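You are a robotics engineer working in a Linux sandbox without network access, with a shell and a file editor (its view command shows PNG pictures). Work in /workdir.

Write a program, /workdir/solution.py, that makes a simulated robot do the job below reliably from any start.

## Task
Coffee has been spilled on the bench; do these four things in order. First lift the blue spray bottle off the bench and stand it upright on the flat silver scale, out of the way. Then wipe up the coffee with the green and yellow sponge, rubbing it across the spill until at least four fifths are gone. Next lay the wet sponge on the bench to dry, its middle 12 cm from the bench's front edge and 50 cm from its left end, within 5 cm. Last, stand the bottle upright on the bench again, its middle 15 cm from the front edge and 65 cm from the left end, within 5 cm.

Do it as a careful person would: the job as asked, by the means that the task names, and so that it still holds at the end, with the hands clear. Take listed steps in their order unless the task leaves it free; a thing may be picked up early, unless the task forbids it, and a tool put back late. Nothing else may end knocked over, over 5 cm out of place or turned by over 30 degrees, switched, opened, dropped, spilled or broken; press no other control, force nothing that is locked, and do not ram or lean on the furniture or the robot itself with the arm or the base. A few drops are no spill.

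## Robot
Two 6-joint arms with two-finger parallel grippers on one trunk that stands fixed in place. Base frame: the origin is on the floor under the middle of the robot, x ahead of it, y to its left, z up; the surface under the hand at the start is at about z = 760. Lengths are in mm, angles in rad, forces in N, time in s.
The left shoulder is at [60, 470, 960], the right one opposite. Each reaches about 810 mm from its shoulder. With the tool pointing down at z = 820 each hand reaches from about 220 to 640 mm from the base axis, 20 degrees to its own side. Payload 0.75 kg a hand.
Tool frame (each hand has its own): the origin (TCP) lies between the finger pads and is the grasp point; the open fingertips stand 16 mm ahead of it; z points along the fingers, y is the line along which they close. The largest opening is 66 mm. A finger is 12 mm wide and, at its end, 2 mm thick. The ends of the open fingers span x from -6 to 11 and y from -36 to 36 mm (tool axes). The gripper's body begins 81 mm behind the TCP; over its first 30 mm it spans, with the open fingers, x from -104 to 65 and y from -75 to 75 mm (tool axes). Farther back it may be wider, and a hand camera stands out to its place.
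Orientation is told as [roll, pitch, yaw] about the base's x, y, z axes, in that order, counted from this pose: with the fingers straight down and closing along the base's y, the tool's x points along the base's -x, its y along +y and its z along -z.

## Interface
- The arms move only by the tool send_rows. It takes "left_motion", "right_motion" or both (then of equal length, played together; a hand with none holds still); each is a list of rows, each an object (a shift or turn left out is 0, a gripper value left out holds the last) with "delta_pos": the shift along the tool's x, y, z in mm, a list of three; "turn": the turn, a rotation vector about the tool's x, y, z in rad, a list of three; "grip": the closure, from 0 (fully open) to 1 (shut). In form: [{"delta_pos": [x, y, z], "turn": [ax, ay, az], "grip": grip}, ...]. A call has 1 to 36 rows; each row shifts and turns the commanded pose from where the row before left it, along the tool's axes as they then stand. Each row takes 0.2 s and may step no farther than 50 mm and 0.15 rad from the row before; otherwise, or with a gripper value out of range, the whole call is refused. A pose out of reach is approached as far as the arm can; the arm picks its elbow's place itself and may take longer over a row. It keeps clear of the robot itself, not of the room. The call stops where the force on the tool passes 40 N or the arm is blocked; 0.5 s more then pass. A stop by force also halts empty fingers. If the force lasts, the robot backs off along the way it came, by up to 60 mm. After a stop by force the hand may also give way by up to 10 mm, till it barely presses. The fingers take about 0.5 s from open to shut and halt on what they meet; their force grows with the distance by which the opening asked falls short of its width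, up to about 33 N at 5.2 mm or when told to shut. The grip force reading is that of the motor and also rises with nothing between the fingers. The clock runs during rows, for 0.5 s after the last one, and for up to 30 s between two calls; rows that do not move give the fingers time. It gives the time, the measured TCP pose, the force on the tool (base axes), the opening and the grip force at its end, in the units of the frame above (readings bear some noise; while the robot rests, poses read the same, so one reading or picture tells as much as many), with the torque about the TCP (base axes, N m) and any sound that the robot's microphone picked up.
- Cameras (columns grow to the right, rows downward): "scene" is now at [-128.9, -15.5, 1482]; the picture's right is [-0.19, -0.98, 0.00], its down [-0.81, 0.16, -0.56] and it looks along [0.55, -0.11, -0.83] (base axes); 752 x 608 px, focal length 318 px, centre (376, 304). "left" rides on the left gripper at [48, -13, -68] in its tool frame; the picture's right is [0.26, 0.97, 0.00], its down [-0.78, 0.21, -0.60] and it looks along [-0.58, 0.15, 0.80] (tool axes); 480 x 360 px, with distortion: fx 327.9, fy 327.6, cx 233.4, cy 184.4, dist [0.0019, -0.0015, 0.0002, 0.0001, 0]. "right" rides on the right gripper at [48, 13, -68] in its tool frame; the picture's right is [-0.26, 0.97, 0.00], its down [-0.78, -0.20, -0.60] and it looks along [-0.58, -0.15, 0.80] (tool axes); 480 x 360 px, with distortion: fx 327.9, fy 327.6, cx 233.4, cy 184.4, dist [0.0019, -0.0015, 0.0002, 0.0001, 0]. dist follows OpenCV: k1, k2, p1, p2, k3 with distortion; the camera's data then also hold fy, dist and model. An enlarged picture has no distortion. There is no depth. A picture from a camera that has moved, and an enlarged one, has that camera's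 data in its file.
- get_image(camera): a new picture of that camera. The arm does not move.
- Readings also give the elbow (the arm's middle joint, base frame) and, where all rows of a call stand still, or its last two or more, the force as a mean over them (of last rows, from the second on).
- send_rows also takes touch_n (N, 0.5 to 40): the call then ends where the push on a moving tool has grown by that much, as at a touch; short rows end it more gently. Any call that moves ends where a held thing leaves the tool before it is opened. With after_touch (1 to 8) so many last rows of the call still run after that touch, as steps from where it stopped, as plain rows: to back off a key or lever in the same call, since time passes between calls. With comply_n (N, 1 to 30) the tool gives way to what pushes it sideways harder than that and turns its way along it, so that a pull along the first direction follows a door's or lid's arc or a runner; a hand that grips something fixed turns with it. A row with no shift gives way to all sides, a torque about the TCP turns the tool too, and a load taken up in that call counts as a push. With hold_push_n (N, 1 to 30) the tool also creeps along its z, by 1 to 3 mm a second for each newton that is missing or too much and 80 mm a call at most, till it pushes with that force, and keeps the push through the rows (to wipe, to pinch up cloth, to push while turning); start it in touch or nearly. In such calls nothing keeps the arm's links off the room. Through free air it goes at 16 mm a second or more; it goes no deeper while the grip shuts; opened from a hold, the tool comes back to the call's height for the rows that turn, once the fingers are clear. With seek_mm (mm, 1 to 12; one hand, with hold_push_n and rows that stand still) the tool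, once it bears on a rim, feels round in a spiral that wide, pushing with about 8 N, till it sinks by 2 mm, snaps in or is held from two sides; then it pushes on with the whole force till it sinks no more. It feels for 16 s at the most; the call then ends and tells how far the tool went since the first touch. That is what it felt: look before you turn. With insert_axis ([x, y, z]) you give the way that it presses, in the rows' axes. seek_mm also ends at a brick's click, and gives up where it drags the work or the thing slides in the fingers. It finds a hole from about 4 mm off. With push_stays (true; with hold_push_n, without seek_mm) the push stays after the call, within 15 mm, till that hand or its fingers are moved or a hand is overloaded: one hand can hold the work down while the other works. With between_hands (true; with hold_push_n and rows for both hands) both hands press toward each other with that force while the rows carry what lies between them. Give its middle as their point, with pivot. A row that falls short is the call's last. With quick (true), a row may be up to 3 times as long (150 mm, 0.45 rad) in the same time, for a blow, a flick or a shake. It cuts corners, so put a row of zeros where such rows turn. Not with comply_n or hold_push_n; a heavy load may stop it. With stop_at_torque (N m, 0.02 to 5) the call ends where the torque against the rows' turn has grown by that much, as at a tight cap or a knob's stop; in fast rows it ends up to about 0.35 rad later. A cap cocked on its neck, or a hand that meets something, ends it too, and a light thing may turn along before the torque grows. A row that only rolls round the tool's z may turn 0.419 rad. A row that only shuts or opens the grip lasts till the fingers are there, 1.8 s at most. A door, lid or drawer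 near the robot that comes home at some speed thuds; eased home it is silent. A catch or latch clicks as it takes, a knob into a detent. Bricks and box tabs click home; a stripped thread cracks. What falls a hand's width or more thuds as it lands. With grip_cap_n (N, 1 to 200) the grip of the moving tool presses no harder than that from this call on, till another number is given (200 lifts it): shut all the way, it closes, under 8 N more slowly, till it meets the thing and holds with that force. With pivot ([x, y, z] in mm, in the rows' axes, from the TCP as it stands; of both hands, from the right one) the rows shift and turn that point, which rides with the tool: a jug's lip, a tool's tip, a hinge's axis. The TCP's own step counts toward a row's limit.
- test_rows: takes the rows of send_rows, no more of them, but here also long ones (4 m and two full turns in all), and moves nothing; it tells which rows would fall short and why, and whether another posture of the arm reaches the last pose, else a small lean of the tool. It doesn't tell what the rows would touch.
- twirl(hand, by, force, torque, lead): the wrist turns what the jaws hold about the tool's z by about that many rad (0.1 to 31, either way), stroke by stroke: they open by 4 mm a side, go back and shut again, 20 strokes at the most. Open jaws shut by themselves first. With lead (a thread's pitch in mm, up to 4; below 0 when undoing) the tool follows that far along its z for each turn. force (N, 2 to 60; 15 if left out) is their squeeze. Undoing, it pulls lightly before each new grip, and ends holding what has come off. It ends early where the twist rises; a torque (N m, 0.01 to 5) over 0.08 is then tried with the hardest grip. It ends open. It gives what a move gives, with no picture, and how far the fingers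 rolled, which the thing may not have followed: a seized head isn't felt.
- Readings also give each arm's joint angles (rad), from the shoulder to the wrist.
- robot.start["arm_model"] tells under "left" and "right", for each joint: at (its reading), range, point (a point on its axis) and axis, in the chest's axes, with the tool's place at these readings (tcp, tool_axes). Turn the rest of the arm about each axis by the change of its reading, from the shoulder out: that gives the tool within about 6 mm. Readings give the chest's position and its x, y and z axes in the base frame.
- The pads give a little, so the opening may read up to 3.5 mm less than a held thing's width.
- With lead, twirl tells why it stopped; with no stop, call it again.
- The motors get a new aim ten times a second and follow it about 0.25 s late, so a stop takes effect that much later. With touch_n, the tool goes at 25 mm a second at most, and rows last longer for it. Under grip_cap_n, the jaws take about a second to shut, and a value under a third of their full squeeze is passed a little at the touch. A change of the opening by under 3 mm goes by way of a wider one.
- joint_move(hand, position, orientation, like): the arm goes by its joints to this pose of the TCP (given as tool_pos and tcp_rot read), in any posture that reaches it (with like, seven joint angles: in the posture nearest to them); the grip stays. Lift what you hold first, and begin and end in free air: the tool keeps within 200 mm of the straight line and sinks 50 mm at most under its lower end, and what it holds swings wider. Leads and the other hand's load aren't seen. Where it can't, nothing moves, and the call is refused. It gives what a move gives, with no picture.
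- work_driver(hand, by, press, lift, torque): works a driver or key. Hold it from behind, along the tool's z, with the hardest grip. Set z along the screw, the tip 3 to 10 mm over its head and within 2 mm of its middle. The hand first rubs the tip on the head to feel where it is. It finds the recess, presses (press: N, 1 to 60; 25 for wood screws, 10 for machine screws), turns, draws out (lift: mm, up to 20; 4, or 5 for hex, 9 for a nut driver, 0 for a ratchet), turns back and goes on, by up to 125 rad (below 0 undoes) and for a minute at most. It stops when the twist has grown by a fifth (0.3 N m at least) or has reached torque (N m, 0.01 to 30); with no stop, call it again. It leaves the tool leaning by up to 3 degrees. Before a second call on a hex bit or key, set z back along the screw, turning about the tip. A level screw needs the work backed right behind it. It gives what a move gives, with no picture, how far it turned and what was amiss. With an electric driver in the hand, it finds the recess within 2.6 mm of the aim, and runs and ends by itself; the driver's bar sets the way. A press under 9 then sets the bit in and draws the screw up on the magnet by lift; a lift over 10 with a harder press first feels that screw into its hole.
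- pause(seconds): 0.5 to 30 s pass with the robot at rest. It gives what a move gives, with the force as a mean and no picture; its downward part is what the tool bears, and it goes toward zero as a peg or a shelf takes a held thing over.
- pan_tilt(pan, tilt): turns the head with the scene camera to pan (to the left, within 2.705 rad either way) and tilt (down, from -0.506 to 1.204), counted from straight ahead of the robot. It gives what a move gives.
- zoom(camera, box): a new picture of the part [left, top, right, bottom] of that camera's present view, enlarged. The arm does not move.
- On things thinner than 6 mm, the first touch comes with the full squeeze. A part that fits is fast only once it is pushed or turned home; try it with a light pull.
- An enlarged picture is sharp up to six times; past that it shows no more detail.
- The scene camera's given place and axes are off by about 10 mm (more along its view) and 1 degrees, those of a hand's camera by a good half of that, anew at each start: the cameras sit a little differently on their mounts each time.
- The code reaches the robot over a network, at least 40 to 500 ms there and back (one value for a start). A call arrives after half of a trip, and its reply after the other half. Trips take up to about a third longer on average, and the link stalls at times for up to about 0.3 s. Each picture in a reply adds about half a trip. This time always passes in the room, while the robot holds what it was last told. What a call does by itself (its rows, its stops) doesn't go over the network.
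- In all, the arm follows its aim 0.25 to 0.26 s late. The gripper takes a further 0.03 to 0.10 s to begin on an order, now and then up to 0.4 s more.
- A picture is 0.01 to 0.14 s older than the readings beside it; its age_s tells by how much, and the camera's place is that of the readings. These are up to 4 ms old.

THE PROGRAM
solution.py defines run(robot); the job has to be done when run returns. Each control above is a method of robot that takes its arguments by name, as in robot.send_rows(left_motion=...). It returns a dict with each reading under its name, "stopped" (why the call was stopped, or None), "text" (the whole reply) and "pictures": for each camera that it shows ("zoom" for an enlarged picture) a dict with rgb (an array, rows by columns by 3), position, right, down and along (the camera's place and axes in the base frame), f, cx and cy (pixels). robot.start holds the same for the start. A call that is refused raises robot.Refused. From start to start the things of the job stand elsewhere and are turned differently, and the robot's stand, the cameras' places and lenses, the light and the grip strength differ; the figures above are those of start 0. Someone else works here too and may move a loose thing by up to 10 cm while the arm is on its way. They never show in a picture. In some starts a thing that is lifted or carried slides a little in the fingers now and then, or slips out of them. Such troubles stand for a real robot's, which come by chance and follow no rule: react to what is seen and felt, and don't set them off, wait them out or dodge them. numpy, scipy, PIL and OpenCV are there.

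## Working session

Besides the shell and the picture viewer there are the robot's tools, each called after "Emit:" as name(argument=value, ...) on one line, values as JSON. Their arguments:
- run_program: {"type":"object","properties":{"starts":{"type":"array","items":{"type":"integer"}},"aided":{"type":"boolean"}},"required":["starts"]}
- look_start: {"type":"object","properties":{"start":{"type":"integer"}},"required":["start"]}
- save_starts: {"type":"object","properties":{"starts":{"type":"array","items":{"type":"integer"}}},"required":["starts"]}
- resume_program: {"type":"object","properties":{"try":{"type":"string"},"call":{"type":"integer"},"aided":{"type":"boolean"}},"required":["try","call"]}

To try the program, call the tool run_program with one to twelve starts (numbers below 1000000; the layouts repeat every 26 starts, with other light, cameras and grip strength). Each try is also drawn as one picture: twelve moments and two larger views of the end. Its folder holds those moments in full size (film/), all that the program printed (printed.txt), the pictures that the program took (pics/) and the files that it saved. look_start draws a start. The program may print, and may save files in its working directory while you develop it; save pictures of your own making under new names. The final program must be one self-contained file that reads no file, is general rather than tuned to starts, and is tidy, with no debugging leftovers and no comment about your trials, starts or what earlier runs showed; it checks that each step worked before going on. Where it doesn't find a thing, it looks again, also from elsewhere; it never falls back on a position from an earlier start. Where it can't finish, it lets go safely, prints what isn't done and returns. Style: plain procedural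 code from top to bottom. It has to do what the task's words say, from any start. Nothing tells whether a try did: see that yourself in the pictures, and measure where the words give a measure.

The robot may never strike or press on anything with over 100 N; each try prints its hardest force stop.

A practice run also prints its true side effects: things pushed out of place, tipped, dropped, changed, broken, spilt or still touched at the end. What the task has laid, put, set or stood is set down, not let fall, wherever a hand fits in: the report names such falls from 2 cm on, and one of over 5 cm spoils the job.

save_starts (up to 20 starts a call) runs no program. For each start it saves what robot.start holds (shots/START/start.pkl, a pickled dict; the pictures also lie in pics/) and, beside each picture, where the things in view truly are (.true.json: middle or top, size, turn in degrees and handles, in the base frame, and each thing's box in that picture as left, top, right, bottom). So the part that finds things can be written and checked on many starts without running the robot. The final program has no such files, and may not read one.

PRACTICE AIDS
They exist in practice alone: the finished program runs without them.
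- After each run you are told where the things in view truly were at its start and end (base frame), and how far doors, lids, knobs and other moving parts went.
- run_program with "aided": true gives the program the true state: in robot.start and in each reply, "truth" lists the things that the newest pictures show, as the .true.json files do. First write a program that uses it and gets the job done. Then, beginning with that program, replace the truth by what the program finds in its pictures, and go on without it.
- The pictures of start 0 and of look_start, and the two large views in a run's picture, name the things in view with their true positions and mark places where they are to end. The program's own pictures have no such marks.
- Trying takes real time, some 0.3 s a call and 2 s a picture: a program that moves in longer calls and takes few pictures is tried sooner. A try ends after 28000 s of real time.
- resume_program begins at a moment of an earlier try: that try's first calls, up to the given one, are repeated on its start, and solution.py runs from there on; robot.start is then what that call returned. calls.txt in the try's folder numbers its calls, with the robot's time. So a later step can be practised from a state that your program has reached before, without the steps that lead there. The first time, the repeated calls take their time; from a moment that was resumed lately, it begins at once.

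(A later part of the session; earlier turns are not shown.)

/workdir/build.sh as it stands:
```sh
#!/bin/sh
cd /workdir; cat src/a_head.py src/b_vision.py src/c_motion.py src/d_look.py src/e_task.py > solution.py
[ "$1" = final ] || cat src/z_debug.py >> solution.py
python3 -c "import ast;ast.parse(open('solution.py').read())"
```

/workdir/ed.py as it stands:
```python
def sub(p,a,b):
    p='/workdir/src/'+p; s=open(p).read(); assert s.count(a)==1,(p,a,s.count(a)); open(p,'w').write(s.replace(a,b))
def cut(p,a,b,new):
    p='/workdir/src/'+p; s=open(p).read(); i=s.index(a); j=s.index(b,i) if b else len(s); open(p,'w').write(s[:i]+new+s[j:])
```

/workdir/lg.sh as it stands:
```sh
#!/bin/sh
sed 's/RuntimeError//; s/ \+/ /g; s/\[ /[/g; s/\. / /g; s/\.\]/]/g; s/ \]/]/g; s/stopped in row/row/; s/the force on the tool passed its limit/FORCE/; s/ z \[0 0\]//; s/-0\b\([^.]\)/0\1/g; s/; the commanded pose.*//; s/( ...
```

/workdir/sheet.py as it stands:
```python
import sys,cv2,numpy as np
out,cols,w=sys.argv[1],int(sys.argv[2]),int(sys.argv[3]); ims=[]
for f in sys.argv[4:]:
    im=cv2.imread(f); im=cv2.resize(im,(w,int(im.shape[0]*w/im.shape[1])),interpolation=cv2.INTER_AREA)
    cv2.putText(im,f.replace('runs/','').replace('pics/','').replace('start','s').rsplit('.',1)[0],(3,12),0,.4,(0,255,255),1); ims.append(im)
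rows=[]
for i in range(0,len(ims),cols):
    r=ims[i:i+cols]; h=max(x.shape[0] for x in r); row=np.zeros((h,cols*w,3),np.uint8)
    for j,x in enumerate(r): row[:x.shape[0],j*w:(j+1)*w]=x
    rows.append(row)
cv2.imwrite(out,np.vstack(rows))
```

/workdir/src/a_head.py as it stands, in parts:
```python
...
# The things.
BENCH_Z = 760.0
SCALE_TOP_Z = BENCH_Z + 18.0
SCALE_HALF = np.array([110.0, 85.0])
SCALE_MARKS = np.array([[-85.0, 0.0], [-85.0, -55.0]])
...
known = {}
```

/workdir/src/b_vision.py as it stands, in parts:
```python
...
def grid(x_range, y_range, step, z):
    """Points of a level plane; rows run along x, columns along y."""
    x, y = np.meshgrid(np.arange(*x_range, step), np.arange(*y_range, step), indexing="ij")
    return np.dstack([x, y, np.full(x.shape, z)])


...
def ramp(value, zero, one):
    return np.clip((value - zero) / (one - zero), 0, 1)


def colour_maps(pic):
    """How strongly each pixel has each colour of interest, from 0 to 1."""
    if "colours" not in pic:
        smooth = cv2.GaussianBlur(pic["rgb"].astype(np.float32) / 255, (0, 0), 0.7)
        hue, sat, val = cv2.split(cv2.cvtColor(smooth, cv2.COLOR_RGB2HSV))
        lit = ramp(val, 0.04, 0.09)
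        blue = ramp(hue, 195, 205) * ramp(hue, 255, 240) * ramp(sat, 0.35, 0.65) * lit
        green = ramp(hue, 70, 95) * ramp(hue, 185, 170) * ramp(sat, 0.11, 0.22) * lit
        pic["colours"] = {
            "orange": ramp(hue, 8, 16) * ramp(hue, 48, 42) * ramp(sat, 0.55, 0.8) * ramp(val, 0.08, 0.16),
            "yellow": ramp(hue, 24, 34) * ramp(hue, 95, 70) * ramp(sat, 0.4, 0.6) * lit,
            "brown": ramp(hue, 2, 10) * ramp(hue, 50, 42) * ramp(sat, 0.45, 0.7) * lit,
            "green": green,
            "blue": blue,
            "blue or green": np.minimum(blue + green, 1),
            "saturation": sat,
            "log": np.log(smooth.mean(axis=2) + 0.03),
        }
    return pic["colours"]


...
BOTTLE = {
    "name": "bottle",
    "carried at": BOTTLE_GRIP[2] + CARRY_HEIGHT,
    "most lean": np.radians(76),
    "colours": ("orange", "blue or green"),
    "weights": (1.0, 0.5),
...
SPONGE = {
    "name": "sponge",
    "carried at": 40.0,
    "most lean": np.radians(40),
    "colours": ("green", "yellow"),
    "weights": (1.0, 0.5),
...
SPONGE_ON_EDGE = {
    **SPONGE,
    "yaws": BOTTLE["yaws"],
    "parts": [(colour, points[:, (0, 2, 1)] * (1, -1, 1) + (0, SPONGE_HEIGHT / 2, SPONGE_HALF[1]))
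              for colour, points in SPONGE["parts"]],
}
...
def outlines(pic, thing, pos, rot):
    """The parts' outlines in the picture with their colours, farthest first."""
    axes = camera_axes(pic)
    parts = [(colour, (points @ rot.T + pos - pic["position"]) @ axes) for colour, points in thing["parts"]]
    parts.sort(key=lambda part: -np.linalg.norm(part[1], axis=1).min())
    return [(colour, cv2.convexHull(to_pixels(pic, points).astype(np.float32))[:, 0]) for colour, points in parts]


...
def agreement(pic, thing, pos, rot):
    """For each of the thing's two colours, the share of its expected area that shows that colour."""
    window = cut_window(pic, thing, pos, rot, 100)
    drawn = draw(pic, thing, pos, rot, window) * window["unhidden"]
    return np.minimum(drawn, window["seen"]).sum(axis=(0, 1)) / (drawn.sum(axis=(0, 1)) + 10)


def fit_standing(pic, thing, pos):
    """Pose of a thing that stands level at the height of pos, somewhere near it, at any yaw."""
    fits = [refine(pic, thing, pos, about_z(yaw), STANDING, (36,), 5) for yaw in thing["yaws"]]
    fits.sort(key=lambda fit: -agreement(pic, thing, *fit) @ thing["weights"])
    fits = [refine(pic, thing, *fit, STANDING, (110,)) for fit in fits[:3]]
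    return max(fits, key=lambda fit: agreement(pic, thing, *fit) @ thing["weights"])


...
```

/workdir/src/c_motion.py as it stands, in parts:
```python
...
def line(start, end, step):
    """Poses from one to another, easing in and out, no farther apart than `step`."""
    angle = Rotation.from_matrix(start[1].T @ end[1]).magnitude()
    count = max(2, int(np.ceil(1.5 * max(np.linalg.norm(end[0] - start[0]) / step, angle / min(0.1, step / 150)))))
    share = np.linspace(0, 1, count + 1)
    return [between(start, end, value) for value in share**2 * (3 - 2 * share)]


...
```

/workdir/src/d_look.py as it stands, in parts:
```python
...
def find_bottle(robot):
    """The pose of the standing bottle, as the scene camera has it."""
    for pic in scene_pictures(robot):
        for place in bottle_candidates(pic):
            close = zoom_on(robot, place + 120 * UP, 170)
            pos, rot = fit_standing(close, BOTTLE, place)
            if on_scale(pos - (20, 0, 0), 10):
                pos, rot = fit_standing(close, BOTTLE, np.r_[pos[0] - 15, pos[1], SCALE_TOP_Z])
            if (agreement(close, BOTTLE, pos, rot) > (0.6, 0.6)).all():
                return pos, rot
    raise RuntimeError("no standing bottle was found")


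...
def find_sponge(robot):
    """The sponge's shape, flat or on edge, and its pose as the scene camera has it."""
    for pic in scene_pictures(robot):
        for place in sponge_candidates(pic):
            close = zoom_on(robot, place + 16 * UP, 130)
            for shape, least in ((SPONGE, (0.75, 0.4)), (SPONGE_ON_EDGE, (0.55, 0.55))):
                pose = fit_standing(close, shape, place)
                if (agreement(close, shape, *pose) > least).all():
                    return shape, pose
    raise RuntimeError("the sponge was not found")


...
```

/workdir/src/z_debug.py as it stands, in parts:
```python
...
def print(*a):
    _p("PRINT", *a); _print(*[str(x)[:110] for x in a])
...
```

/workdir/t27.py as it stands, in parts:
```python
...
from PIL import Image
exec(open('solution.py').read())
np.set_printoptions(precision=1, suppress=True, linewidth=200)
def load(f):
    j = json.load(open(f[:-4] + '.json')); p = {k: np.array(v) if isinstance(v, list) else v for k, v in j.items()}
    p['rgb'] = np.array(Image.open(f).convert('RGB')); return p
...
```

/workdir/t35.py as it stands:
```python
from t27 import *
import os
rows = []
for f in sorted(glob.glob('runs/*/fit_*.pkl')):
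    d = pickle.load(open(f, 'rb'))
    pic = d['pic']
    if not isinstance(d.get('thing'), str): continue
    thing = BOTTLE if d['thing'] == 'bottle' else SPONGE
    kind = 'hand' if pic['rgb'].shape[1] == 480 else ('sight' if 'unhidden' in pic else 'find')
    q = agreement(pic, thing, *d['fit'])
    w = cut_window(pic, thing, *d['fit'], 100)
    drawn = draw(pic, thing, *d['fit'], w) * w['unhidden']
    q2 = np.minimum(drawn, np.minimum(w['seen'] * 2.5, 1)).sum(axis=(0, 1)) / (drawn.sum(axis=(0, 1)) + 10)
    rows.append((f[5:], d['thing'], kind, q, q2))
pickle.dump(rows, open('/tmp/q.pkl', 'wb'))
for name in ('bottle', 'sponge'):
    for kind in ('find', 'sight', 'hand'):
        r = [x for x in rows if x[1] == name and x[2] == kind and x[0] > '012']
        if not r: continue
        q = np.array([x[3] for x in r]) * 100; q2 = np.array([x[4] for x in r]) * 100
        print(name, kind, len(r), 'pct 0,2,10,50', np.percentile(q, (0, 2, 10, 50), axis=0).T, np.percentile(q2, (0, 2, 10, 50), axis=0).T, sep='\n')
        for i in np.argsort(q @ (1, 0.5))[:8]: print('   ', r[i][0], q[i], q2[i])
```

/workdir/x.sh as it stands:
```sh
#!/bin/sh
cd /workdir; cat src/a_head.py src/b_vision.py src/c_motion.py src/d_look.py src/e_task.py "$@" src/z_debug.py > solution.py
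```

```bash
cd /workdir && ./build.sh final && sed -i "s/^exec(open('solution.py').read())/exec(''.join(open(f'\/workdir\/src\/{n}.py').read() for n in ('a_head','b_vision','c_motion','d_look','e_task')))/" t27.py && OMP_NUM_THREADS=1 python3 t35.py
```

```text
bottle
find
289
pct 0,2,10,50
[[ 0.   0.  51.5 85.7]
 [62.5 63.2 67.4 77. ]]
[[ 0.   0.  59.  93.9]
 [68.9 73.  77.9 84.8]]
    017_start10/fit_03.pkl [ 0.  62.5] [ 0.1 68.9]
    017_start10/fit_08.pkl [ 0.1 77.4] [ 0.2 85.5]
    017_start10/fit_04.pkl [ 0.  77.7] [ 0.  84.4]
    031_start48/fit_06.pkl [ 0.  89.4] [ 0.  99.5]
    031_start48/fit_08.pkl [ 0.  89.6] [ 0.  99.4]
    031_start48/fit_07.pkl [ 0.  89.6] [ 0.  99.4]
    031_start48/fit_14.pkl [ 0.  89.6] [ 0.  99.4]
    031_start48/fit_12.pkl [ 0.  89.7] [ 0.  99.4]
bottle
sight
180
pct 0,2,10,50
[[ 0.   0.  68.2 91.3]
 [61.  63.2 68.6 80.4]]
[[ 0.   0.  68.5 95. ]
 [70.7 71.8 77.  87.3]]
    029_start30/fit_19.pkl [ 4.6 69.4] [ 4.6 75.9]
    028_start10/fit_05.pkl [ 1.  91.1] [ 1.  91.2]
    019_start10/fit_04.pkl [ 0.  95.2] [ 0.  96.9]
    028_start10/fit_12.pkl [ 0.  97.2] [ 0.  97.2]
    029_start35/fit_03.pkl [ 0.  97.7] [ 0.  97.7]
    019_start10/fit_03.pkl [ 0.1 97.9] [ 0.1 98.1]
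    028_start10/fit_04.pkl [ 0.3 97.4] [ 0.3 97.5]
    029_start35/fit_04.pkl [ 0.  98.1] [ 0.  98.1]
bottle
hand
288
pct 0,2,10,50
[[ 0.   0.  50.5 81.5]
 [ 0.   0.  24.7 73.4]]
[[ 0.   0.  61.7 89.6]
 [ 0.   0.  37.7 85.1]]
    030_start40/fit_12.pkl [0. 0.] [0. 0.]
    030_start30/fit_09.pkl [0. 0.] [0. 0.]
    030_start40/fit_18.pkl [0. 0.] [0. 0.]
    030_start40/fit_15.pkl [0. 0.] [0. 0.]
    030_start30/fit_06.pkl [0. 0.] [0. 0.]
    030_start30/fit_12.pkl [0. 0.] [0. 0.]
    030_start30/fit_15.pkl [0. 0.] [0. 0.]
    030_start40/fit_09.pkl [1. 0.] [1.8 0. ]
sponge
find
139
pct 0,2,10,50
[[10.2 10.3 44.2 99.6]
 [ 0.   0.   6.7 64.4]]
[[10.8 10.8 46.5 99.8]
 [ 0.   0.  14.9 85.5]]
    016_start0/fit_16.pkl [10.2  0. ] [10.8  0. ]
    016_start0/fit_15.pkl [10.2  0. ] [10.8  0. ]
    016_start0/fit_17.pkl [10.3  0. ] [10.8  0. ]
    016_start0/fit_14.pkl [10.3  0. ] [10.8  0. ]
    016_start0/fit_13.pkl [10.3  0. ] [10.8  0. ]
    016_start0/fit_11.pkl [10.3  0. ] [10.8  0. ]
    016_start0/fit_12.pkl [10.3  0. ] [10.8  0. ]
    017_start19/fit_20.pkl [26.3 19.8] [33.1 21.3]
sponge
sight
6
pct 0,2,10,50
[[89.5 89.5 89.8 97.9]
 [48.3 49.6 54.7 82.7]]
[[90.5 90.5 90.5 98.2]
 [65.4 67.  73.6 86.2]]
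    031_start50/fit_11.pkl [90.1 48.3] [90.6 65.4]
    031_start49/fit_17.pkl [89.5 61.1] [90.5 81.8]
    031_start33/fit_11.pkl [98.1 82.8] [98.2 88.8]
    031_start46/fit_11.pkl [99.1 82.6] [99.1 83.6]
    031_start34/fit_11.pkl [97.8 91.4] [98.1 97.2]
    031_start51/fit_17.pkl [98.5 92. ] [98.6 93.2]
sponge
hand
311
pct 0,2,10,50
[[ 0.  17.6 92.4 99. ]
 [ 0.   0.   0.  31.6]]
[[ 0.  20.  98.5 99.6]
 [ 0.   0.   0.  61.4]]
    017_start19/fit_17.pkl [ 6.1 28.3] [ 6.3 40.1]
    026_start1/fit_08.pkl [ 0.  44.4] [ 0.  87.7]
    026_start1/fit_16.pkl [15.3 24.7] [16.4 34.1]
    026_start1/fit_10.pkl [15.8 24.2] [16.9 33.2]
    026_start1/fit_28.pkl [ 0.  59.2] [ 0.  93.5]
    026_start1/fit_30.pkl [17.  29.3] [18.2 40.9]
    026_start1/fit_14.pkl [ 7.6 57.9] [10.6 76.3]
    016_start0/fit_10.pkl [20.1 52.3] [27.4 76.6]
```

```bash
cd /workdir && cat > t36.py <<'E'
from t27 import *
import os
from multiprocessing import Pool
def work(n):
    st = pickle.load(open(f'shots/{n}/start.pkl', 'rb')); pic = st['pictures']['scene']
    pic = {k: np.array(v) if isinstance(v, list) else v for k, v in pic.items()}
    tr = json.load(open(glob.glob(f'shots/{n}/pics/*scene.true.json')[0]))
    tr = tr if isinstance(tr, list) else tr.get('things', tr)
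    out = []
    for thing, name, cands in ((BOTTLE, 'glass cleaner bottle', bottle_candidates), (SPONGE, 'bench sponge', sponge_candidates)):
        t = [t for t in tr if t['name'] == name]
        for c in cands(pic):
            for shape in ([thing] if thing is BOTTLE else [SPONGE, SPONGE_ON_EDGE]):
                pose = fit_standing(pic, shape, c)
                true = bool(t) and np.linalg.norm(pose[0][:2] - t[0]['centre'][:2]) < 55
                out.append((n, 'edge' if shape is SPONGE_ON_EDGE else thing['name'], true, pose[0][:2], 100 * agreement(pic, shape, *pose)))
    return out
if __name__ == '__main__':
    rows = sum(Pool(2).map(work, sorted(int(x) for x in os.listdir('shots'))), [])
    pickle.dump(rows, open('/tmp/r.pkl', 'wb'))
    for name in ('bottle', 'sponge', 'edge'):
        r = [x for x in rows if x[1] == name]
        print(name, 'TRUE lowest', sum(x[2] for x in r))
        for x in sorted([x for x in r if x[2]], key=lambda x: x[4].min() * (-1 if name == 'edge' else 1))[:8]: print('  ', x[0], x[3], x[4])
        print(name, 'FALSE highest')
        for x in sorted([x for x in r if not x[2]], key=lambda x: -x[4].min())[:10]: print('  ', x[0], x[3], x[4])
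E
time OMP_NUM_THREADS=1 python3 t36.py
python3 - <<'E'
import pickle, numpy as np
np.set_printoptions(precision=0, suppress=True)
rows = pickle.load(open('/tmp/q.pkl','rb'))
for name, lim in (('bottle', (0.3,0.3)), ('sponge', (0.6, 0.1))):
    r = [x for x in rows if x[1]==name and x[2]=='find' and (x[3]>lim).all()]
    print(name, len(r))
    for k in (0,1):
        print([(x[0][:11], (x[3]*100).round().tolist()) for x in sorted(r, key=lambda x: x[3][k])[:8]])
E
```

```text
bottle TRUE lowest 55
   108 [407.7  -2. ] [ 7.7 77. ]
   108 [407.   -2.2] [ 8.8 77.1]
   4 [415.4  -7.8] [19.2 73.9]
   4 [415.3  -7.2] [23.6 73.7]
   114 [487.3   5.4] [25.3 60.6]
   19 [489.9  -3.9] [30.5 68.5]
   19 [490.2  -4.1] [30.8 68.4]
   113 [424.5 -54.5] [31.1 64.2]
bottle FALSE highest
   0 [287.9 353.5] [ 0.  79.7]
   0 [342.4 307.5] [ 0.  78.9]
   0 [298.1 313.5] [ 0.  80.4]
   1 [345.9 311.9] [ 0. 74.]
   1 [295.3 316.3] [ 0.  75.2]
   1 [297.8 317.2] [ 0.  75.2]
   2 [264.7 500.6] [ 0.  48.3]
   2 [326.3 468.2] [ 0.  54.7]
   2 [449.6 360.9] [ 0. 32.]
   3 [290.8 441.6] [ 0.  71.2]
sponge TRUE lowest 76
   103 [364.1 160.2] [97.7 12.6]
   103 [364.1 160.1] [97.7 12.6]
   118 [367.1 102. ] [98.1 13.1]
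   118 [367.1 102. ] [98.2 13.1]
   17 [335.3 158.3] [98.5 18.7]
   17 [335.3 158.3] [98.5 18.7]
   115 [422.9 214.9] [97.4 19. ]
   115 [422.9 214.9] [97.4 19.1]
sponge FALSE highest
   111 [ 588.7 -441.3] [64.7 62. ]
   104 [ 569.1 -411.9] [65.6 54.2]
   104 [ 569.3 -411.4] [65.4 53.5]
   19 [ 636.1 -295.5] [63.2 52.1]
   22 [ 594.2 -378.7] [76.2 50.6]
   105 [ 591.4 -448.4] [77.8 50.2]
   107 [ 572.8 -337.8] [69.  49.8]
   17 [ 585.7 -422.9] [80.9 49.7]
   17 [ 585.8 -423. ] [81.  49.5]
   21 [ 603.  -329.1] [76.9 48.3]
edge TRUE lowest 76
   107 [340.8 194.6] [89.2 12.8]
   104 [313.  181.7] [88.3 12.7]
   109 [353.  267.6] [89. 10.]
   109 [342.5 264. ] [89.5  9.7]
   16 [301.1 156. ] [97.8  9.6]
   105 [367.1 121.3] [94.2  7.5]
   20 [398.4 118. ] [87.1  6.5]
   2 [318.3 216.4] [90.3  5.4]
edge FALSE highest
   104 [ 560.  -359.8] [67.7 45.8]
   111 [ 570.4 -411.5] [71.7 45.5]
   112 [ 574. -383.] [64.  45.1]
   107 [ 554.4 -286.6] [59.8 42.6]
   111 [ 604.1 -406.8] [52.7 41.8]
   107 [ 557.1 -312. ] [76.4 38. ]
   111 [ 578.9 -446.1] [59.7 37.8]
   105 [ 586.5 -400.6] [65.6 37.2]
   21 [ 534.5 -287.2] [67.5 36.7]
   22 [ 580.9 -348. ] [76.5 36.3]
bottle 273
[('017_start10', [33.0, 76.0]), ('017_start2/', [38.0, 76.0]), ('014_start18', [41.0, 77.0]), ('017_start10', [41.0, 76.0]), ('017_start2/', [42.0, 74.0]), ('017_start18', [43.0, 76.0]), ('017_start2/', [46.0, 76.0]), ('017_start18', [46.0, 75.0])]
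[('029_start40', [86.0, 63.0]), ('029_start40', [86.0, 63.0]), ('029_start40', [86.0, 63.0]), ('029_start40', [86.0, 63.0]), ('029_start40', [86.0, 63.0]), ('019_start1/', [93.0, 63.0]), ('031_start33', [86.0, 64.0]), ('031_start33', [85.0, 64.0])]
sponge 114
[('031_start47', [81.0, 11.0]), ('031_start47', [81.0, 10.0]), ('031_start47', [81.0, 11.0]), ('031_start47', [81.0, 11.0]), ('031_start47', [81.0, 11.0]), ('031_start47', [81.0, 11.0]), ('031_start47', [81.0, 11.0]), ('031_start47', [81.0, 11.0])]
[('031_start47', [81.0, 10.0]), ('031_start47', [81.0, 11.0]), ('031_start47', [81.0, 11.0]), ('031_start47', [81.0, 11.0]), ('031_start47', [81.0, 11.0]), ('031_start47', [81.0, 11.0]), ('031_start47', [81.0, 11.0]), ('031_start47', [81.0, 11.0])]
real	1m50.995s
user	3m35.094s
sys	0m0.289s
```

```bash
cd /workdir && cat > t37.py <<'E'
from t27 import *
import matplotlib; matplotlib.use('Agg'); import matplotlib.pyplot as plt
def hsv(pic):
    return cv2.cvtColor(cv2.GaussianBlur(pic["rgb"].astype(np.float32) / 255, (0, 0), 0.7), cv2.COLOR_RGB2HSV)
fig, ax = plt.subplots(2, 2, figsize=(16, 12))
rng = np.random.default_rng(0)
for f in sorted(glob.glob('runs/0[23]*/fit_*.pkl')):
    d = pickle.load(open(f, 'rb')); pic = d['pic']
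    thing = BOTTLE if d['thing'] == 'bottle' else SPONGE
    q = agreement(pic, thing, *d['fit'])
    if q[0] < 0.85: continue
    hand = pic['rgb'].shape[1] == 480
    lab = np.zeros(pic['rgb'].shape[:2], np.uint8)
    for c, o in outlines(pic, thing, *d['fit']): cv2.fillConvexPoly(lab, o.round().astype(np.int32), 1 if c[0] else 2 if c[1] == 1 else 3)
    un = pic.get('unhidden', np.ones(lab.shape)) > 0.9
    H = hsv(pic); a = ax[int(thing is BOTTLE), int(hand)]
    out = (cv2.dilate(lab, np.ones((61, 61))) > 0) & (cv2.dilate(lab, np.ones((15, 15))) == 0) & un
    for m, col in ((cv2.erode(np.uint8(lab == 1), np.ones((7, 7))) > 0, 'g' if thing is SPONGE else 'orange'), (cv2.erode(np.uint8(lab == 2), np.ones((7, 7))) > 0, 'y' if thing is SPONGE else 'b'), (out, 'k')):
        v = H[m & un]
        if len(v) > 50:
            v = v[rng.integers(len(v), size=40)]; a.plot(v[:, 0], v[:, 1], '.', color=col, ms=2)
for a in ax.ravel(): a.grid(); a.set_xticks(range(0, 360, 20))
plt.tight_layout(); plt.savefig('/tmp/c.png', dpi=90)
E
OMP_NUM_THREADS=1 python3 t37.py
```

```text
Traceback (most recent call last):
  File "/workdir/t37.py", line 2, in <module>
    import matplotlib; matplotlib.use('Agg'); import matplotlib.pyplot as plt
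    ^^^^^^^^^^^^^^^^^
ModuleNotFoundError: No module named 'matplotlib'
```

View /tmp/c.png

```text
The path /tmp/c.png does not exist. Please provide a valid path.
```

```bash
cd /workdir && python3 - <<'E'
s=open('t37.py').read()
s=s.replace("import matplotlib; matplotlib.use('Agg'); import matplotlib.pyplot as plt\n","")
s=s.replace("fig, ax = plt.subplots(2, 2, figsize=(16, 12))","ax = np.full((2, 2, 520, 780, 3), 255, np.uint8)\nC = dict(g=(0,140,0), orange=(0,120,255), y=(0,200,220), b=(255,0,0), k=(0,0,0))")
s=s.replace("a.plot(v[:, 0], v[:, 1], '.', color=col, ms=2)","[cv2.circle(a, (int(h * 3), int(500 - 500 * s_)), 1, C[col], -1) for h, s_, _ in v]")
s=s[:s.index("for a in ax.ravel()")]+'''for a in ax.reshape(4, 520, 780, 3):
    for h in range(0, 260, 20): cv2.line(a, (3*h, 0), (3*h, 500), (200,200,200)); cv2.putText(a, str(h), (3*h, 515), 0, 0.4, (0,0,0))
    for k in range(11): cv2.line(a, (0, 50*k), (780, 50*k), (200,200,200))
cv2.imwrite('/tmp/c.png', np.vstack([np.hstack(list(r)) for r in ax]))
'''
open('t37.py','w').write(s)
E
OMP_NUM_THREADS=1 python3 t37.py
```

```text
(no output)
```

View /tmp/c.png

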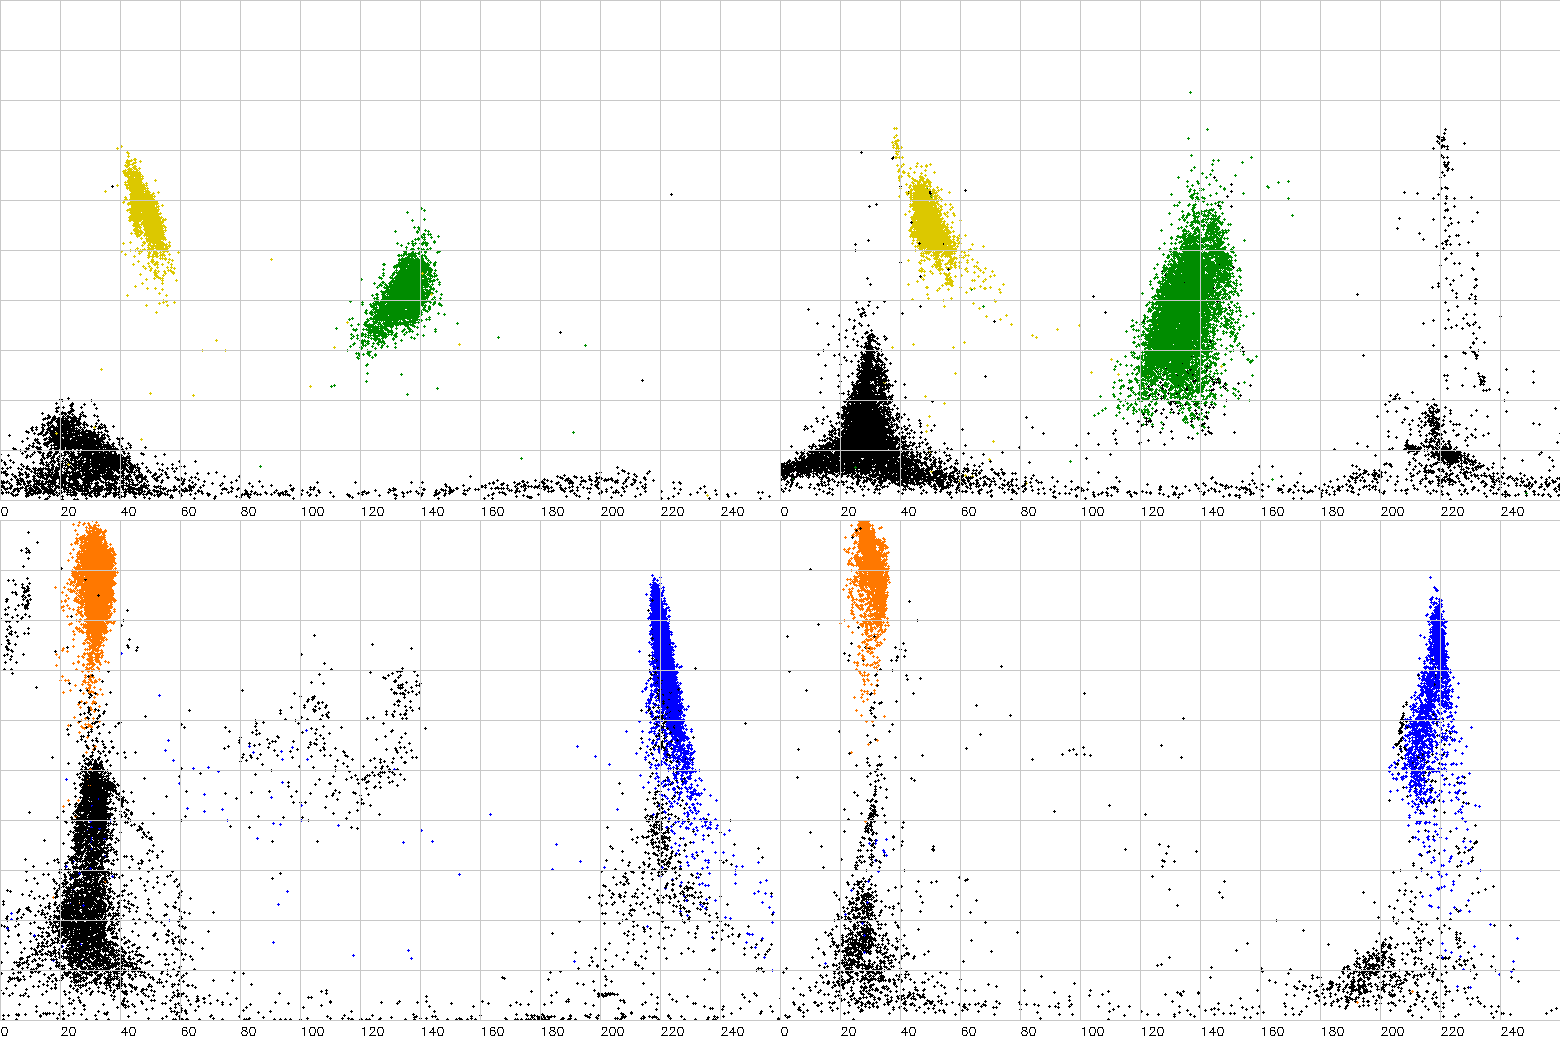

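```bash
cd /workdir && python3 - <<'E'
from ed import *
sub('b_vision.py','''"yellow": ramp(hue, 24, 34) * ramp(hue, 95, 70) * ramp(sat, 0.4, 0.6) * lit,''','''"yellow": ramp(hue, 30, 37) * ramp(hue, 95, 70) * ramp(sat + (hue - 40) / 120, 0.4, 0.52) * lit,''')
E
sed -i 's/out.append((n, /out.append((n, /' t36.py; time OMP_NUM_THREADS=1 python3 t36.py | tail -42; python3 t34.py; python3 - <<'E'
import json,glob
for n in (0,2,10):
    tr=json.load(open(glob.glob(f'/workdir/shots/{n}/pics/*scene.true.json')[0])); tr = tr if isinstance(tr, list) else tr.get('things', tr)
    print([(t['name'],t.get('centre'),t.get('size')) for t in tr if 'tray' in t['name'] or 'bin' in t['name'] or n==0])
import numpy as np
xs=[]
for f in glob.glob('/workdir/shots/*/pics/*scene.true.json'):
    tr=json.load(open(f)); tr = tr if isinstance(tr, list) else tr.get('things', tr); n=int(f.split('/')[3])%26
    xs+= [t['centre'][0]-220-(50 if n in (10,15,18,19) else 0) for t in tr if t['name']=='bench sponge']
print(np.round(sorted(xs)))
E
```

```text
   2 [449.6 360.9] [ 0. 32.]
   3 [290.8 441.6] [ 0.  71.2]
sponge TRUE lowest 84
   116 [387.2  79. ] [93.  64.1]
   116 [387.3  79. ] [93.  64.3]
   17 [335.4 158.4] [98.5 67.7]
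   17 [335.5 158.4] [98.5 67.7]
   102 [311.9 169.7] [89.8 68.9]
   2 [339.4 234.8] [93.1 69.3]
   2 [339.4 234.8] [93.1 69.6]
   7 [371.5  87.4] [94.8 70.3]
sponge FALSE highest
   112 [ 588.6 -436. ] [69.5 62.6]
   19 [ 638.7 -295.5] [63.1 59.9]
   111 [ 592.4 -441.7] [64.8 59.8]
   112 [ 595.4 -435.6] [69.5 57.6]
   105 [ 594.3 -448.8] [77.8 57.5]
   22 [ 595.6 -378.4] [76.1 57.3]
   105 [ 598.2 -448.7] [77.6 56.9]
   17 [ 586.7 -423.2] [80.9 56.9]
   18 [ 631.1 -272.9] [67.3 56.9]
   17 [ 586.6 -423.2] [80.9 56.8]
edge TRUE lowest 81
   119 [462.7 198.4] [97.5 26.7]
   18 [464.6 193.6] [91.1 26.2]
   113 [387.4  68.4] [97.8 24.6]
   3 [344.1 215.4] [97.3 24.2]
   107 [340.4 199.1] [97.5 23.8]
   22 [357.4 146.6] [96.  23.4]
   109 [355.4 266.1] [81.7 22.8]
   104 [307.6 181.4] [97.3 22.4]
edge FALSE highest
   111 [ 584.7 -427.6] [67.1 43.4]
   2 [ 563.3 -215.1] [63.7 42.6]
   19 [ 628.6 -283.2] [66.  42.2]
   112 [ 572.  -416.2] [69.  41.5]
   2 [ 556.2 -214.1] [69.  40.6]
   18 [ 619.9 -259. ] [71.1 39.9]
   111 [ 584.2 -448. ] [59.7 39.9]
   107 [ 568.  -319.4] [73.5 39.4]
   117 [ 564.2 -258.8] [74.8 39.1]
   106 [ 589.8 -237.1] [68.9 38.1]
[array([420., 220.]), array([ 580., -325.]), array([490., 230.])]
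[430.5 221.2 760. ] [99.8 86.6]
[array([ 380., -245.]), array([235., 305.]), array([295., 305.]), array([220., 365.])]
[ 395.8 -246.3  760. ] [92. 56.]
[ 379.5 -238.3  778. ] [87.5 53.5]
[('glass cleaner bottle', [436.0, -102.0, 872.0], [99.0, 52.0, 225.0]), ('flat digital scale pan', None, [146.0, 140.0]), ('bench sponge', [333.0, 193.0, 776.0], None), ('bench front', None, [1000.0, 200.0]), ('glass cleaner bottle trigger', [428.0, -132.0, 940.0], None), ('flat digital scale', [360.0, -300.0, 769.0], [170.0, 220.0, 18.0]), ('flat digital scale tare button', [274.0, -355.0, 779.0], None), ('black hex nut', [520.0, -183.0, 767.0], [15.0, 13.0, 6.0]), ('undersize washer', [519.0, -222.0, 765.0], [16.0, 16.0, 2.0]), ('thin hex bolt', [516.0, -142.0, 768.0], [12.0, 10.0, 20.0]), ('blue goods tray', [540.0, -180.0, 771.0], [140.0, 90.0, 22.0]), ('large washer', [560.0, -220.0, 765.0], [24.0, 24.0, 2.0]), ('long hex bolt', [560.0, -140.0, 769.0], [15.0, 13.0, 25.0]), ('clear lot key', [625.0, -81.0, 804.0], None), ('pen', [525.0, 0.0, 765.0], [142.0, 12.0, 10.0]), ('grey console cable', [635.0, -235.0, 765.0], None)]
[('blue goods tray', [540.0, 20.0, 771.0], [140.0, 90.0, 22.0])]
[('blue goods tray', [590.0, -30.0, 771.0], [140.0, 90.0, 22.0])]
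[ 97. 102. 102. 108. 113. 113. 117. 120. 120. 128. 128. 129. 129. 133.
 133. 143. 143. 149. 149. 153. 153. 154. 154. 154. 154. 163. 163. 164.
 164. 174. 174. 178. 178. 183. 183. 189. 189. 190. 190. 202. 202. 215.
 215. 223. 223. 235.]
real	2m35.532s
user	5m4.232s
sys	0m0.453s
```

```bash
cd /workdir && python3 - <<'E'
from ed import *
sub('d_look.py','''            if (agreement(close, BOTTLE, pos, rot) > (0.6, 0.6)).all():''','''            if (agreement(close, BOTTLE, pos, rot) > 0.35).all():''')
sub('d_look.py','''    """The sponge's shape, flat or on edge, and its pose as the scene camera has it."""
''','''    """The sponge's shape, flat or on edge, and its pose as the scene camera has it."""
    corner, axes = known["bench"]
''')
sub('d_look.py','''                if (agreement(close, shape, *pose) > least).all():''','''                if (agreement(close, shape, *pose) > least).all() and (pose[0] - corner) @ axes[:, 0] < FREE_DEPTH:''')
sub('d_look.py','''((SPONGE, (0.75, 0.4)), (SPONGE_ON_EDGE, (0.55, 0.55)))''','''((SPONGE, (0.75, 0.35)), (SPONGE_ON_EDGE, (0.55, 0.55)))''')
sub('a_head.py','''BENCH_Z = 760.0
''','''BENCH_Z = 760.0
FREE_DEPTH = 320.0  # from the front edge; trays and instruments stand farther back
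''')
E
./lg.sh 031_start47 | head -52
```

```text
[1.1 c1] move l at [318.8 154.7 1047.8] err [0.2 -0.3 -2.2] rot 0.4 w 502 F [-2 1 -9] op 66.0
[4.7 c2] move l at [308.3 450.8 1070.2] err [-1.7 0.8 0.2] rot 1.4 w 397 F [11 -2 6] op 66.0
[13.8 c4] move r at [309.7 -498.8 1064.8] err [-0.3 1.2 -5.2] rot 1.7 w 397 F [-11 3 -6] op 66.0
[15.2 c7] scale_outline -> ([383.6 -182 778], -0.03, 0.85) 
[15.2 c7] find_scale -> ([383.6 -182 778], <yaw -2.0 z [0 0]>) 
[15.2 c9] find_bottle -> ([443.3 35.3 760], <yaw -98.1>) fit0 q [89 90] err [32.1 20.8 0.5]
[15.2 c9] plan_carry -> ((left, 0.00, 1.16, -1.57), [421.8 -35.3 760]) 
[25.3 c10] move l at [391.2 174.6 1015.9] err [2.6 -0.3 -6.1] rot 1.2 w 465 F [-13 11 -5] op 66.0
[25.3 c11] measure -> ([412.4 16.9 759.5], <yaw -99.1 z [1.7 0.9]>) d [-30.9 -18.4 -0.5] in tool [-133.3 -37.8 93] fit1 q [83 83] err [1.1 2.5 0.2]
[30.4 c12] move l at [407.8 119.2 1021.5] err [0 -0.7 0] rot 0.4 w 438 F [-13 4 1] op 66.0
[32.7 c13] move l at [408.5 119.1 938.5] err [0.7 -0.8 0.8] rot 0.2 w 420 F [5 -2 5] op 66.0
[32.7 c14] measure -> ([425.8 17.4 766], <yaw -99.0 z [1.5 5]>) d [13.4 0.5 6.5] in tool [-69 32.7 77] fit2 q [65 98] err [14.5 3 7.3]
[36.0 c15] move l at [437.7 98.2 961] err [-0.5 2 -0.9] rot 0.3 w 452 F [-16 8 1] op 66.0
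[38.9 c16] move l at [425.7 14.9 975.8] err [0.2 -0.5 -1.2] rot 0.3 w 484 F [-16 12 1] op 66.0
[40.4 c17] set_grip -> 24.50 [425.7 13.9 975.2] 33.3
[40.4 c18] sight -> ([445.3 34.2 760], <yaw -98.8 z [0 0]>) d [19.5 16.8 0] fit3 q [92 89] err [32 20.8 -0.5] tilt 1
[41.9 c19] move l at [425.4 14.9 975] err [-0.3 1 -12.2] rot 0.9 w 486 F [0 -1 -14] op 24.2
[45.0 c21] move l at [426.3 13.2 1018.3] err [0.6 -0.7 1.1] rot 0.3 w 495 F [-1 0 -15] op 23.6
[45.0 c22] sight -> ([432.8 25 785.4], <yaw -98.1 z [2 -0.4]>) d [-13.1 -8.5 -17.7] fit4 q [92 92] err [17.6 21.5 10.9] tilt 1
[45.0 c22] PRINT Starting afresh, as the bottle slid in the fingers
[46.5 c23] move l at [424.9 14 1017.8] err [-0.8 0.1 -0.5] rot 0.2 w 493 F [22 -15 -9] op 23.6
[47.5 c24] move l at [426.2 15 1018] err [1.3 1 5.2] rot 0.7 w 492 F [4 -3 1] op 23.6
[48.6 c25] move l at [425.7 15.5 1016] err [0.8 1.5 3] rot 0.3 w 492 F [-4 2 0] op 23.6
[49.6 c26] move l at [424.1 13 1011.9] err [-0.8 -1 0.9] rot 0.2 w 492 F [2 1 1] op 23.6
[50.7 c27] move l at [425 12.8 1009] err [0.1 -1.2 2.1] rot 0.8 w 490 F [1 -2 2] op 23.6
[51.8 c28] move l at [425.2 12.9 1008.9] err [0.3 -1.1 4.9] rot 1.0 w 491 F [4 -3 5] op 23.6
[52.8 c29] move l at [425.1 13 1008.8] err [0.2 -1 4.9] rot 1.0 w 490 F [10 -7 7] op 23.6
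[52.8 c29] lower_till_borne 
[54.9 c30] set_grip -> 66.00 [425.2 12.8 1008.3] 0.0
[56.8 c31] move l at [435.9 81.6 1039.8] err [-0.2 2 -1.8] rot 1.3 w 476 F [18 -10 -2] op 66.0
[63.5 c32] move l at [307.1 450.8 1069.8] err [-2.9 0.8 -0.2] rot 1.0 w 397 F [-12 -2 -10] op 66.0
[63.5 c32] let_go 
[63.5 c33] scale_outline -> ([383.6 -182 778], -0.03, 0.85) 
[63.5 c33] find_scale -> ([383.6 -182 778], <yaw -2.0 z [0 0]>) 
[63.5 c35] find_bottle -> ([445.1 20.7 760], <yaw -93.8>) fit5 q [86 88] err [32.5 20.2 0.5]
[63.5 c35] plan_carry -> ((right, 3.14, 1.16, 1.57), [401.6 -182.7 778]) 
[70.6 c36] move r at [351.7 -98.1 1012.8] err [-0.8 -0.8 -9.2] rot 1.8 w 482 F [-8 -10 -3] op 66.0
[70.6 c37] measure -> ([423.1 10.9 755.3], <yaw -96.5 z [0.5 1.9]>) d [-21.9 -9.8 -4.7] in tool [-109.7 12.8 86.3] fit6 q [91 80] err [10.2 10.5 -3.9]
[75.3 c38] move r at [389.4 -92 1018.2] err [-1.6 0.7 0.9] rot 0.6 w 394 F [1 2 5] op 66.0
[77.1 c39] move r at [391.2 -93.5 940.7] err [0.2 -0.8 2.1] rot 0.3 w 374 F [3 1 6] op 66.0
[77.1 c40] measure -> ([406.5 4 757.5], <yaw -97.8 z [0.7 1]>) d [-16.7 -7 2.1] in tool [-62.6 -3.9 79.5] fit7 q [91 60] err [-6.7 3.5 -1.9]
[79.6 c41] move r at [395.1 -80.2 960.5] err [0.2 0 -2] rot 0.6 w 385 F [-1 -1 -9] op 66.0
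[82.5 c42] move r at [405.3 1.9 966.7] err [-0.9 -0.1 -1.8] rot 0.2 w 444 F [-12 -11 2] op 66.0
[83.7 c43] set_grip -> 23.90 [406.4 2.2 967.1] 33.3
[83.7 c44] sight -> ([442.2 23.2 760], <yaw -97.8 z [0 0]>) d [16.3 2.4 0] fit8 q [93 95] err [31.1 21.8 -0.5] tilt 1
[85.1 c45] move r at [405.5 1.7 966.8] err [-0.9 -0.5 -12.3] rot 0.9 w 446 F [5 4 -15] op 23.9
[87.2 c46] move r at [405.4 2 1005.1] err [-1 -0.2 -4] rot 0.9 w 456 F [0 2 -14] op 23.9
[87.2 c47] sight -> ([436.3 22.4 800.9], <yaw -97.5 z [1.4 -0.6]>) d [-4.9 -0.6 2.9] fit9 q [95 96] err [27.2 22 2.3] tilt 1
[91.6 c48] move r at [365.4 -203.6 1014.9] err [-0.4 0.1 5.8] rot 1.6 w 343 F [15 7 -8] op 23.6
[91.6 c49] scale_outline -> ([343.6 -184.5 778], 0.00, 0.74) 
[91.6 c50] sight -> ([401.1 -191.8 811.6], <yaw -91.6 z [-1 -0.4]>) d [-0.1 -9.2 3.8] fit10 q [91 82] err [28.8 8.7 3] tilt 3
[94.3 c51] move r at [364.9 -194.6 989.7] err [-1 -0.1 0.4] rot 0.6 w 336 F [2 0 1] op 23.6
```

```bash
cd /workdir && grep -h "scale_outline" runs/03[01]*/log.txt | awk '{print $NF}' | tr -d ')' | sort -n | uniq -c | tr '\n' ' '; echo; cat t33.py; grep -h PRINT runs/031*/log.txt | grep -v "not found\|no standing"
```

```text
      1 0.71       2 0.74       3 0.75       2 0.76       1 0.78       2 0.79       1 0.80       1 0.81       1 0.82       1 0.84       3 0.85       1 0.86       3 0.87       6 0.88       1 0.90       3 0.92       1 0.95       2 1.04 
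import re, glob, sys, numpy as np
np.set_printoptions(precision=0, suppress=True, linewidth=200)
DY = {**dict.fromkeys((0,1,6,7,8,12,17), (0,0)), **dict.fromkeys((14,22), (0,50)), **dict.fromkeys((3,4,5,9,11,16,20,21,23,24), (0,100)), **dict.fromkeys((13,25), (0,150)), **dict.fromkeys((10,15,18,19), (50,150)), 2: (0,200)}
vec = lambda s: np.array(s.split(), float)
rows = []
for run in sorted(sum((glob.glob(f'runs/{p}_*') for p in sys.argv[1:]), [])):
    n = int(run.split('start')[1]); off = np.array(DY[n % 26]); log = open(run + '/log.txt').read()
    c, yaw = re.search(r'find_bench -> \(\[(.*?)\], <yaw (\S+)', log).groups(); c = vec(c)[:2]; a = np.radians(float(yaw)); R = np.array([[np.cos(a), -np.sin(a)], [np.sin(a), np.cos(a)]])
    out = []
    for name, pl, goal in (('sponge', (120, -500), (340, 50)), ('bottle', (150, -650), (370, -100))):
        m = re.findall(r'find_%s -> .*?\[(.*?)\], <yaw (\S+).*? err \[(.*?)\]' % name, log)[-1]
        seen, err = vec(m[0])[:2], vec(m[2])[:2]; b = np.radians(float(m[1]))
        mid = seen + (8.5 * np.array([np.cos(b), np.sin(b)]) if name == 'bottle' else 0)
        place = c + R @ pl
        out += [seen - place, place - err - goal - off, mid - err - goal - off]
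    rows.append(np.concatenate(out)); print(n, 'sponge seen', out[0], 'map', out[1], 'true', out[2], '| bottle seen', out[3], 'map', out[4], 'true', out[5])
print(np.mean(rows, 0), np.std(rows, 0))
[ 209.5 c103] PRINT All four steps are done.
[ 203.8 c104] PRINT All four steps are done.
[ 191.9 c106] PRINT All four steps are done.
[  45.0 c22] PRINT Starting afresh, as the bottle slid in the fingers
[ 296.9 c240] PRINT Not done: wipe up the coffee; lay the sponge in its place; stand the bottle in its place; see that the sponge is still in its place
[ 265.3 c203] PRINT Not done: stand the bottle on the scale; wipe up the coffee; lay the sponge in its place; stand the bottle in its place; see that the sponge is still in its place
[ 315.2 c165] PRINT All four steps are done.
[ 212.6 c106] PRINT All four steps are done.
[ 244.0 c136] PRINT All four steps are done.
```

```bash
cd /workdir && python3 sheet.py /tmp/a.png 3 520 runs/031_start47/fit_01.jpg runs/031_start47/fit_02.jpg runs/031_start47/fit_03.jpg runs/031_start47/fit_04.jpg runs/031_start47/fit_07.jpg runs/031_start47/fit_10.jpg; grep -h "measure ->" runs/031*/log.txt runs/030*/log.txt | grep "tool \[ *-[5-8][0-9]" | sed 's/.*> *)//' | cut -c1-140
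```

```text
 d [1.9 0.5 1.9] in tool [-69.9 -21.8  79.8] fit2 q [88. 85.] err [10.5  2.7  1. ]
 d [ 3.8  1.3 -1.2] in tool [-74.4 -20.3  65.7] fit16 q [84. 45.] err [ 9.9 -0.5 -2.6]
 d [-2.1 -2.1 -1.8] in tool [-61.3 -17.   80.7] fit2 q [85. 53.] err [ 1.1 -1.  -3. ]
 d [ 0.7  3.5 -0.7] in tool [-70.4 -22.5  69.6] fit16 q [69. 65.] err [ 2.4 -1.8 -1.7]
 d [-9.3  4.4  5.1] in tool [-72.7  -9.4  86.9] fit2 q [82. 56.] err [-5.4  4.4  2.8]
 d [-6.3  5.4  4.2] in tool [-73.1 -15.2  86. ] fit16 q [84. 68.] err [-4.5  6.   2.1]
 d [13.4  0.5  6.5] in tool [-69.   32.7  77. ] fit2 q [65. 98.] err [14.5  3.   7.3]
 d [-16.7  -7.    2.1] in tool [-62.6  -3.9  79.5] fit7 q [91. 60.] err [-6.7  3.5 -1.9]
 d [-3.  -1.6  2.4] in tool [-63.7 -15.7  81.3] fit2 q [90. 58.] err [ 1.8 13.2  1.8]
 d [-8.8 -4.1  5. ] in tool [-69.4  10.6  76.3] fit2 q [89. 84.] err [ -3.4 -10.4   3.9]
 d [ 2.5 -1.2 -0.3] in tool [-64.2 -23.7  76. ] fit8 q [88. 74.] err [ 4.5  8.9 -0.1]
 d [ 0.  -0.3 -0.7] in tool [-64.1 -20.2  76.9] fit23 q [85. 76.] err [ 4.2 10.7 -0.9]
 d [ 2.3  3.7 -0. ] in tool [-67.4 -23.9  80.8] fit2 q [90. 69.] err [10.1 17.  -0.4]
 d [-1.7  0.9 -0.6] in tool [-65.3 -19.1  77.7] fit16 q [83. 77.] err [ 6.8 14.9 -1.2]
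 d [ 8.9 13.6  5.6] in tool [-64.4  28.1  67.8] fit2 q [65. 88.] err [ 8.3 -0.9  5. ]
 d [-0.7  6.5  1.9] in tool [-72.2 -16.9  87.1] fit8 q [88. 68.] err [1.  1.3 0.1]
 d [-0.4  5.3  2.9] in tool [-71.2 -19.5  85.5] fit22 q [89. 73.] err [1.3 4.1 1.8]
 d [-4.8  0.4 -1.2] in tool [-62.  -18.3  72. ] fit2 q [62. 81.] err [ 3.5 -7.8 -1.8]
 d [-5.5 -7.2 -1.9] in tool [-59.2 -25.5  75. ] fit5 q [75. 84.] err [ 5.3 -9.9 -2.5]
 d [ 1.4 -0.8 -2.2] in tool [-63.2 -21.3  81.4] fit8 q [75. 85.] err [  3.  -12.9  -3.1]
 d [ 0.5 -7.9 -2.7] in tool [-61.2 -27.7  82. ] fit11 q [82. 91.] err [ 10.6 -13.5  -3.7]
 d [  5.2 -13.2  -1.9] in tool [-62.9 -34.3  86.8] fit14 q [85. 87.] err [ 17.1 -15.2  -2.6]
 d [-4.  -2.2 -2.1] in tool [-68.6  17.8  71.2] fit2 q [73. 82.] err [ 6.8  0.5 -2.8]
 d [-2.  -2.5 -2.3] in tool [-69.9  14.8  78.8] fit5 q [75. 86.] err [ 8.9  0.2 -3. ]
 d [-2.3 -3.4 -2.2] in tool [-68.2  16.1  82.3] fit8 q [84. 85.] err [ 7.   0.4 -3. ]
 d [-7.  -4.1 -0.7] in tool [-67.6  11.3  79.9] fit11 q [87. 83.] err [ 2.8 -1.3 -1.8]
 d [-23.9 -13.3   2.3] in tool [-68.3  -5.4  80.5] fit14 q [88. 89.] err [-1.9 -9.   1.2]
 d [-4.1 -0.1 -1.1] in tool [-64.6 -16.   68.2] fit2 q [56. 82.] err [ 1.5 -9.3 -5. ]
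 d [-15.2  -4.4  -1.1] in tool [-59.6  -5.9  72.2] fit5 q [60. 74.] err [ -3.7 -12.3  -4.1]
 d [-9.7  1.4 -0. ] in tool [-64.5  -8.8  78.2] fit8 q [79. 69.] err [-12.3 -14.9  -3.2]
 d [-26.3  -0.9  -1.5] in tool [-61.2   7.4  77.8] fit11 q [74. 71.] err [-19.4  -9.3  -5.3]
 d [-35.    4.5  -2.6] in tool [-64.6  16.   84.4] fit14 q [73. 67.] err [-24.6  -3.7  -5.9]
 d [-28.8  15.1  -1. ] in tool [-69.   10.7  94. ] fit17 q [70. 63.] err [-29.    1.1  -4.7]
 d [-0.7 -4.4 -0.9] in tool [-62.1 -19.1  68.9] fit2 q [69. 77.] err [-2.8  8.8 -1. ]
 d [ 1.6 -5.3 -1.1] in tool [-61.4 -20.4  71. ] fit5 q [84. 76.] err [-1.6  8.1 -1.2]
 d [ 0.8 -4.1 -1.1] in tool [-61.4 -21.5  74.3] fit8 q [88. 71.] err [-0.5  9.  -1.8]
 d [ 1.6 -5.8 -2.2] in tool [-60.  -21.   76.9] fit11 q [89. 67.] err [-0.3  7.7 -2.4]
 d [ 1.4 -4.  -3.5] in tool [-60.2 -21.6  78.7] fit14 q [90. 65.] err [-0.3  9.5 -3.4]
 d [ 1.   1.5 -1.3] in tool [-64.4 -21.1  84.8] fit17 q [90. 64.] err [-0.8 15.3 -3.1]
```

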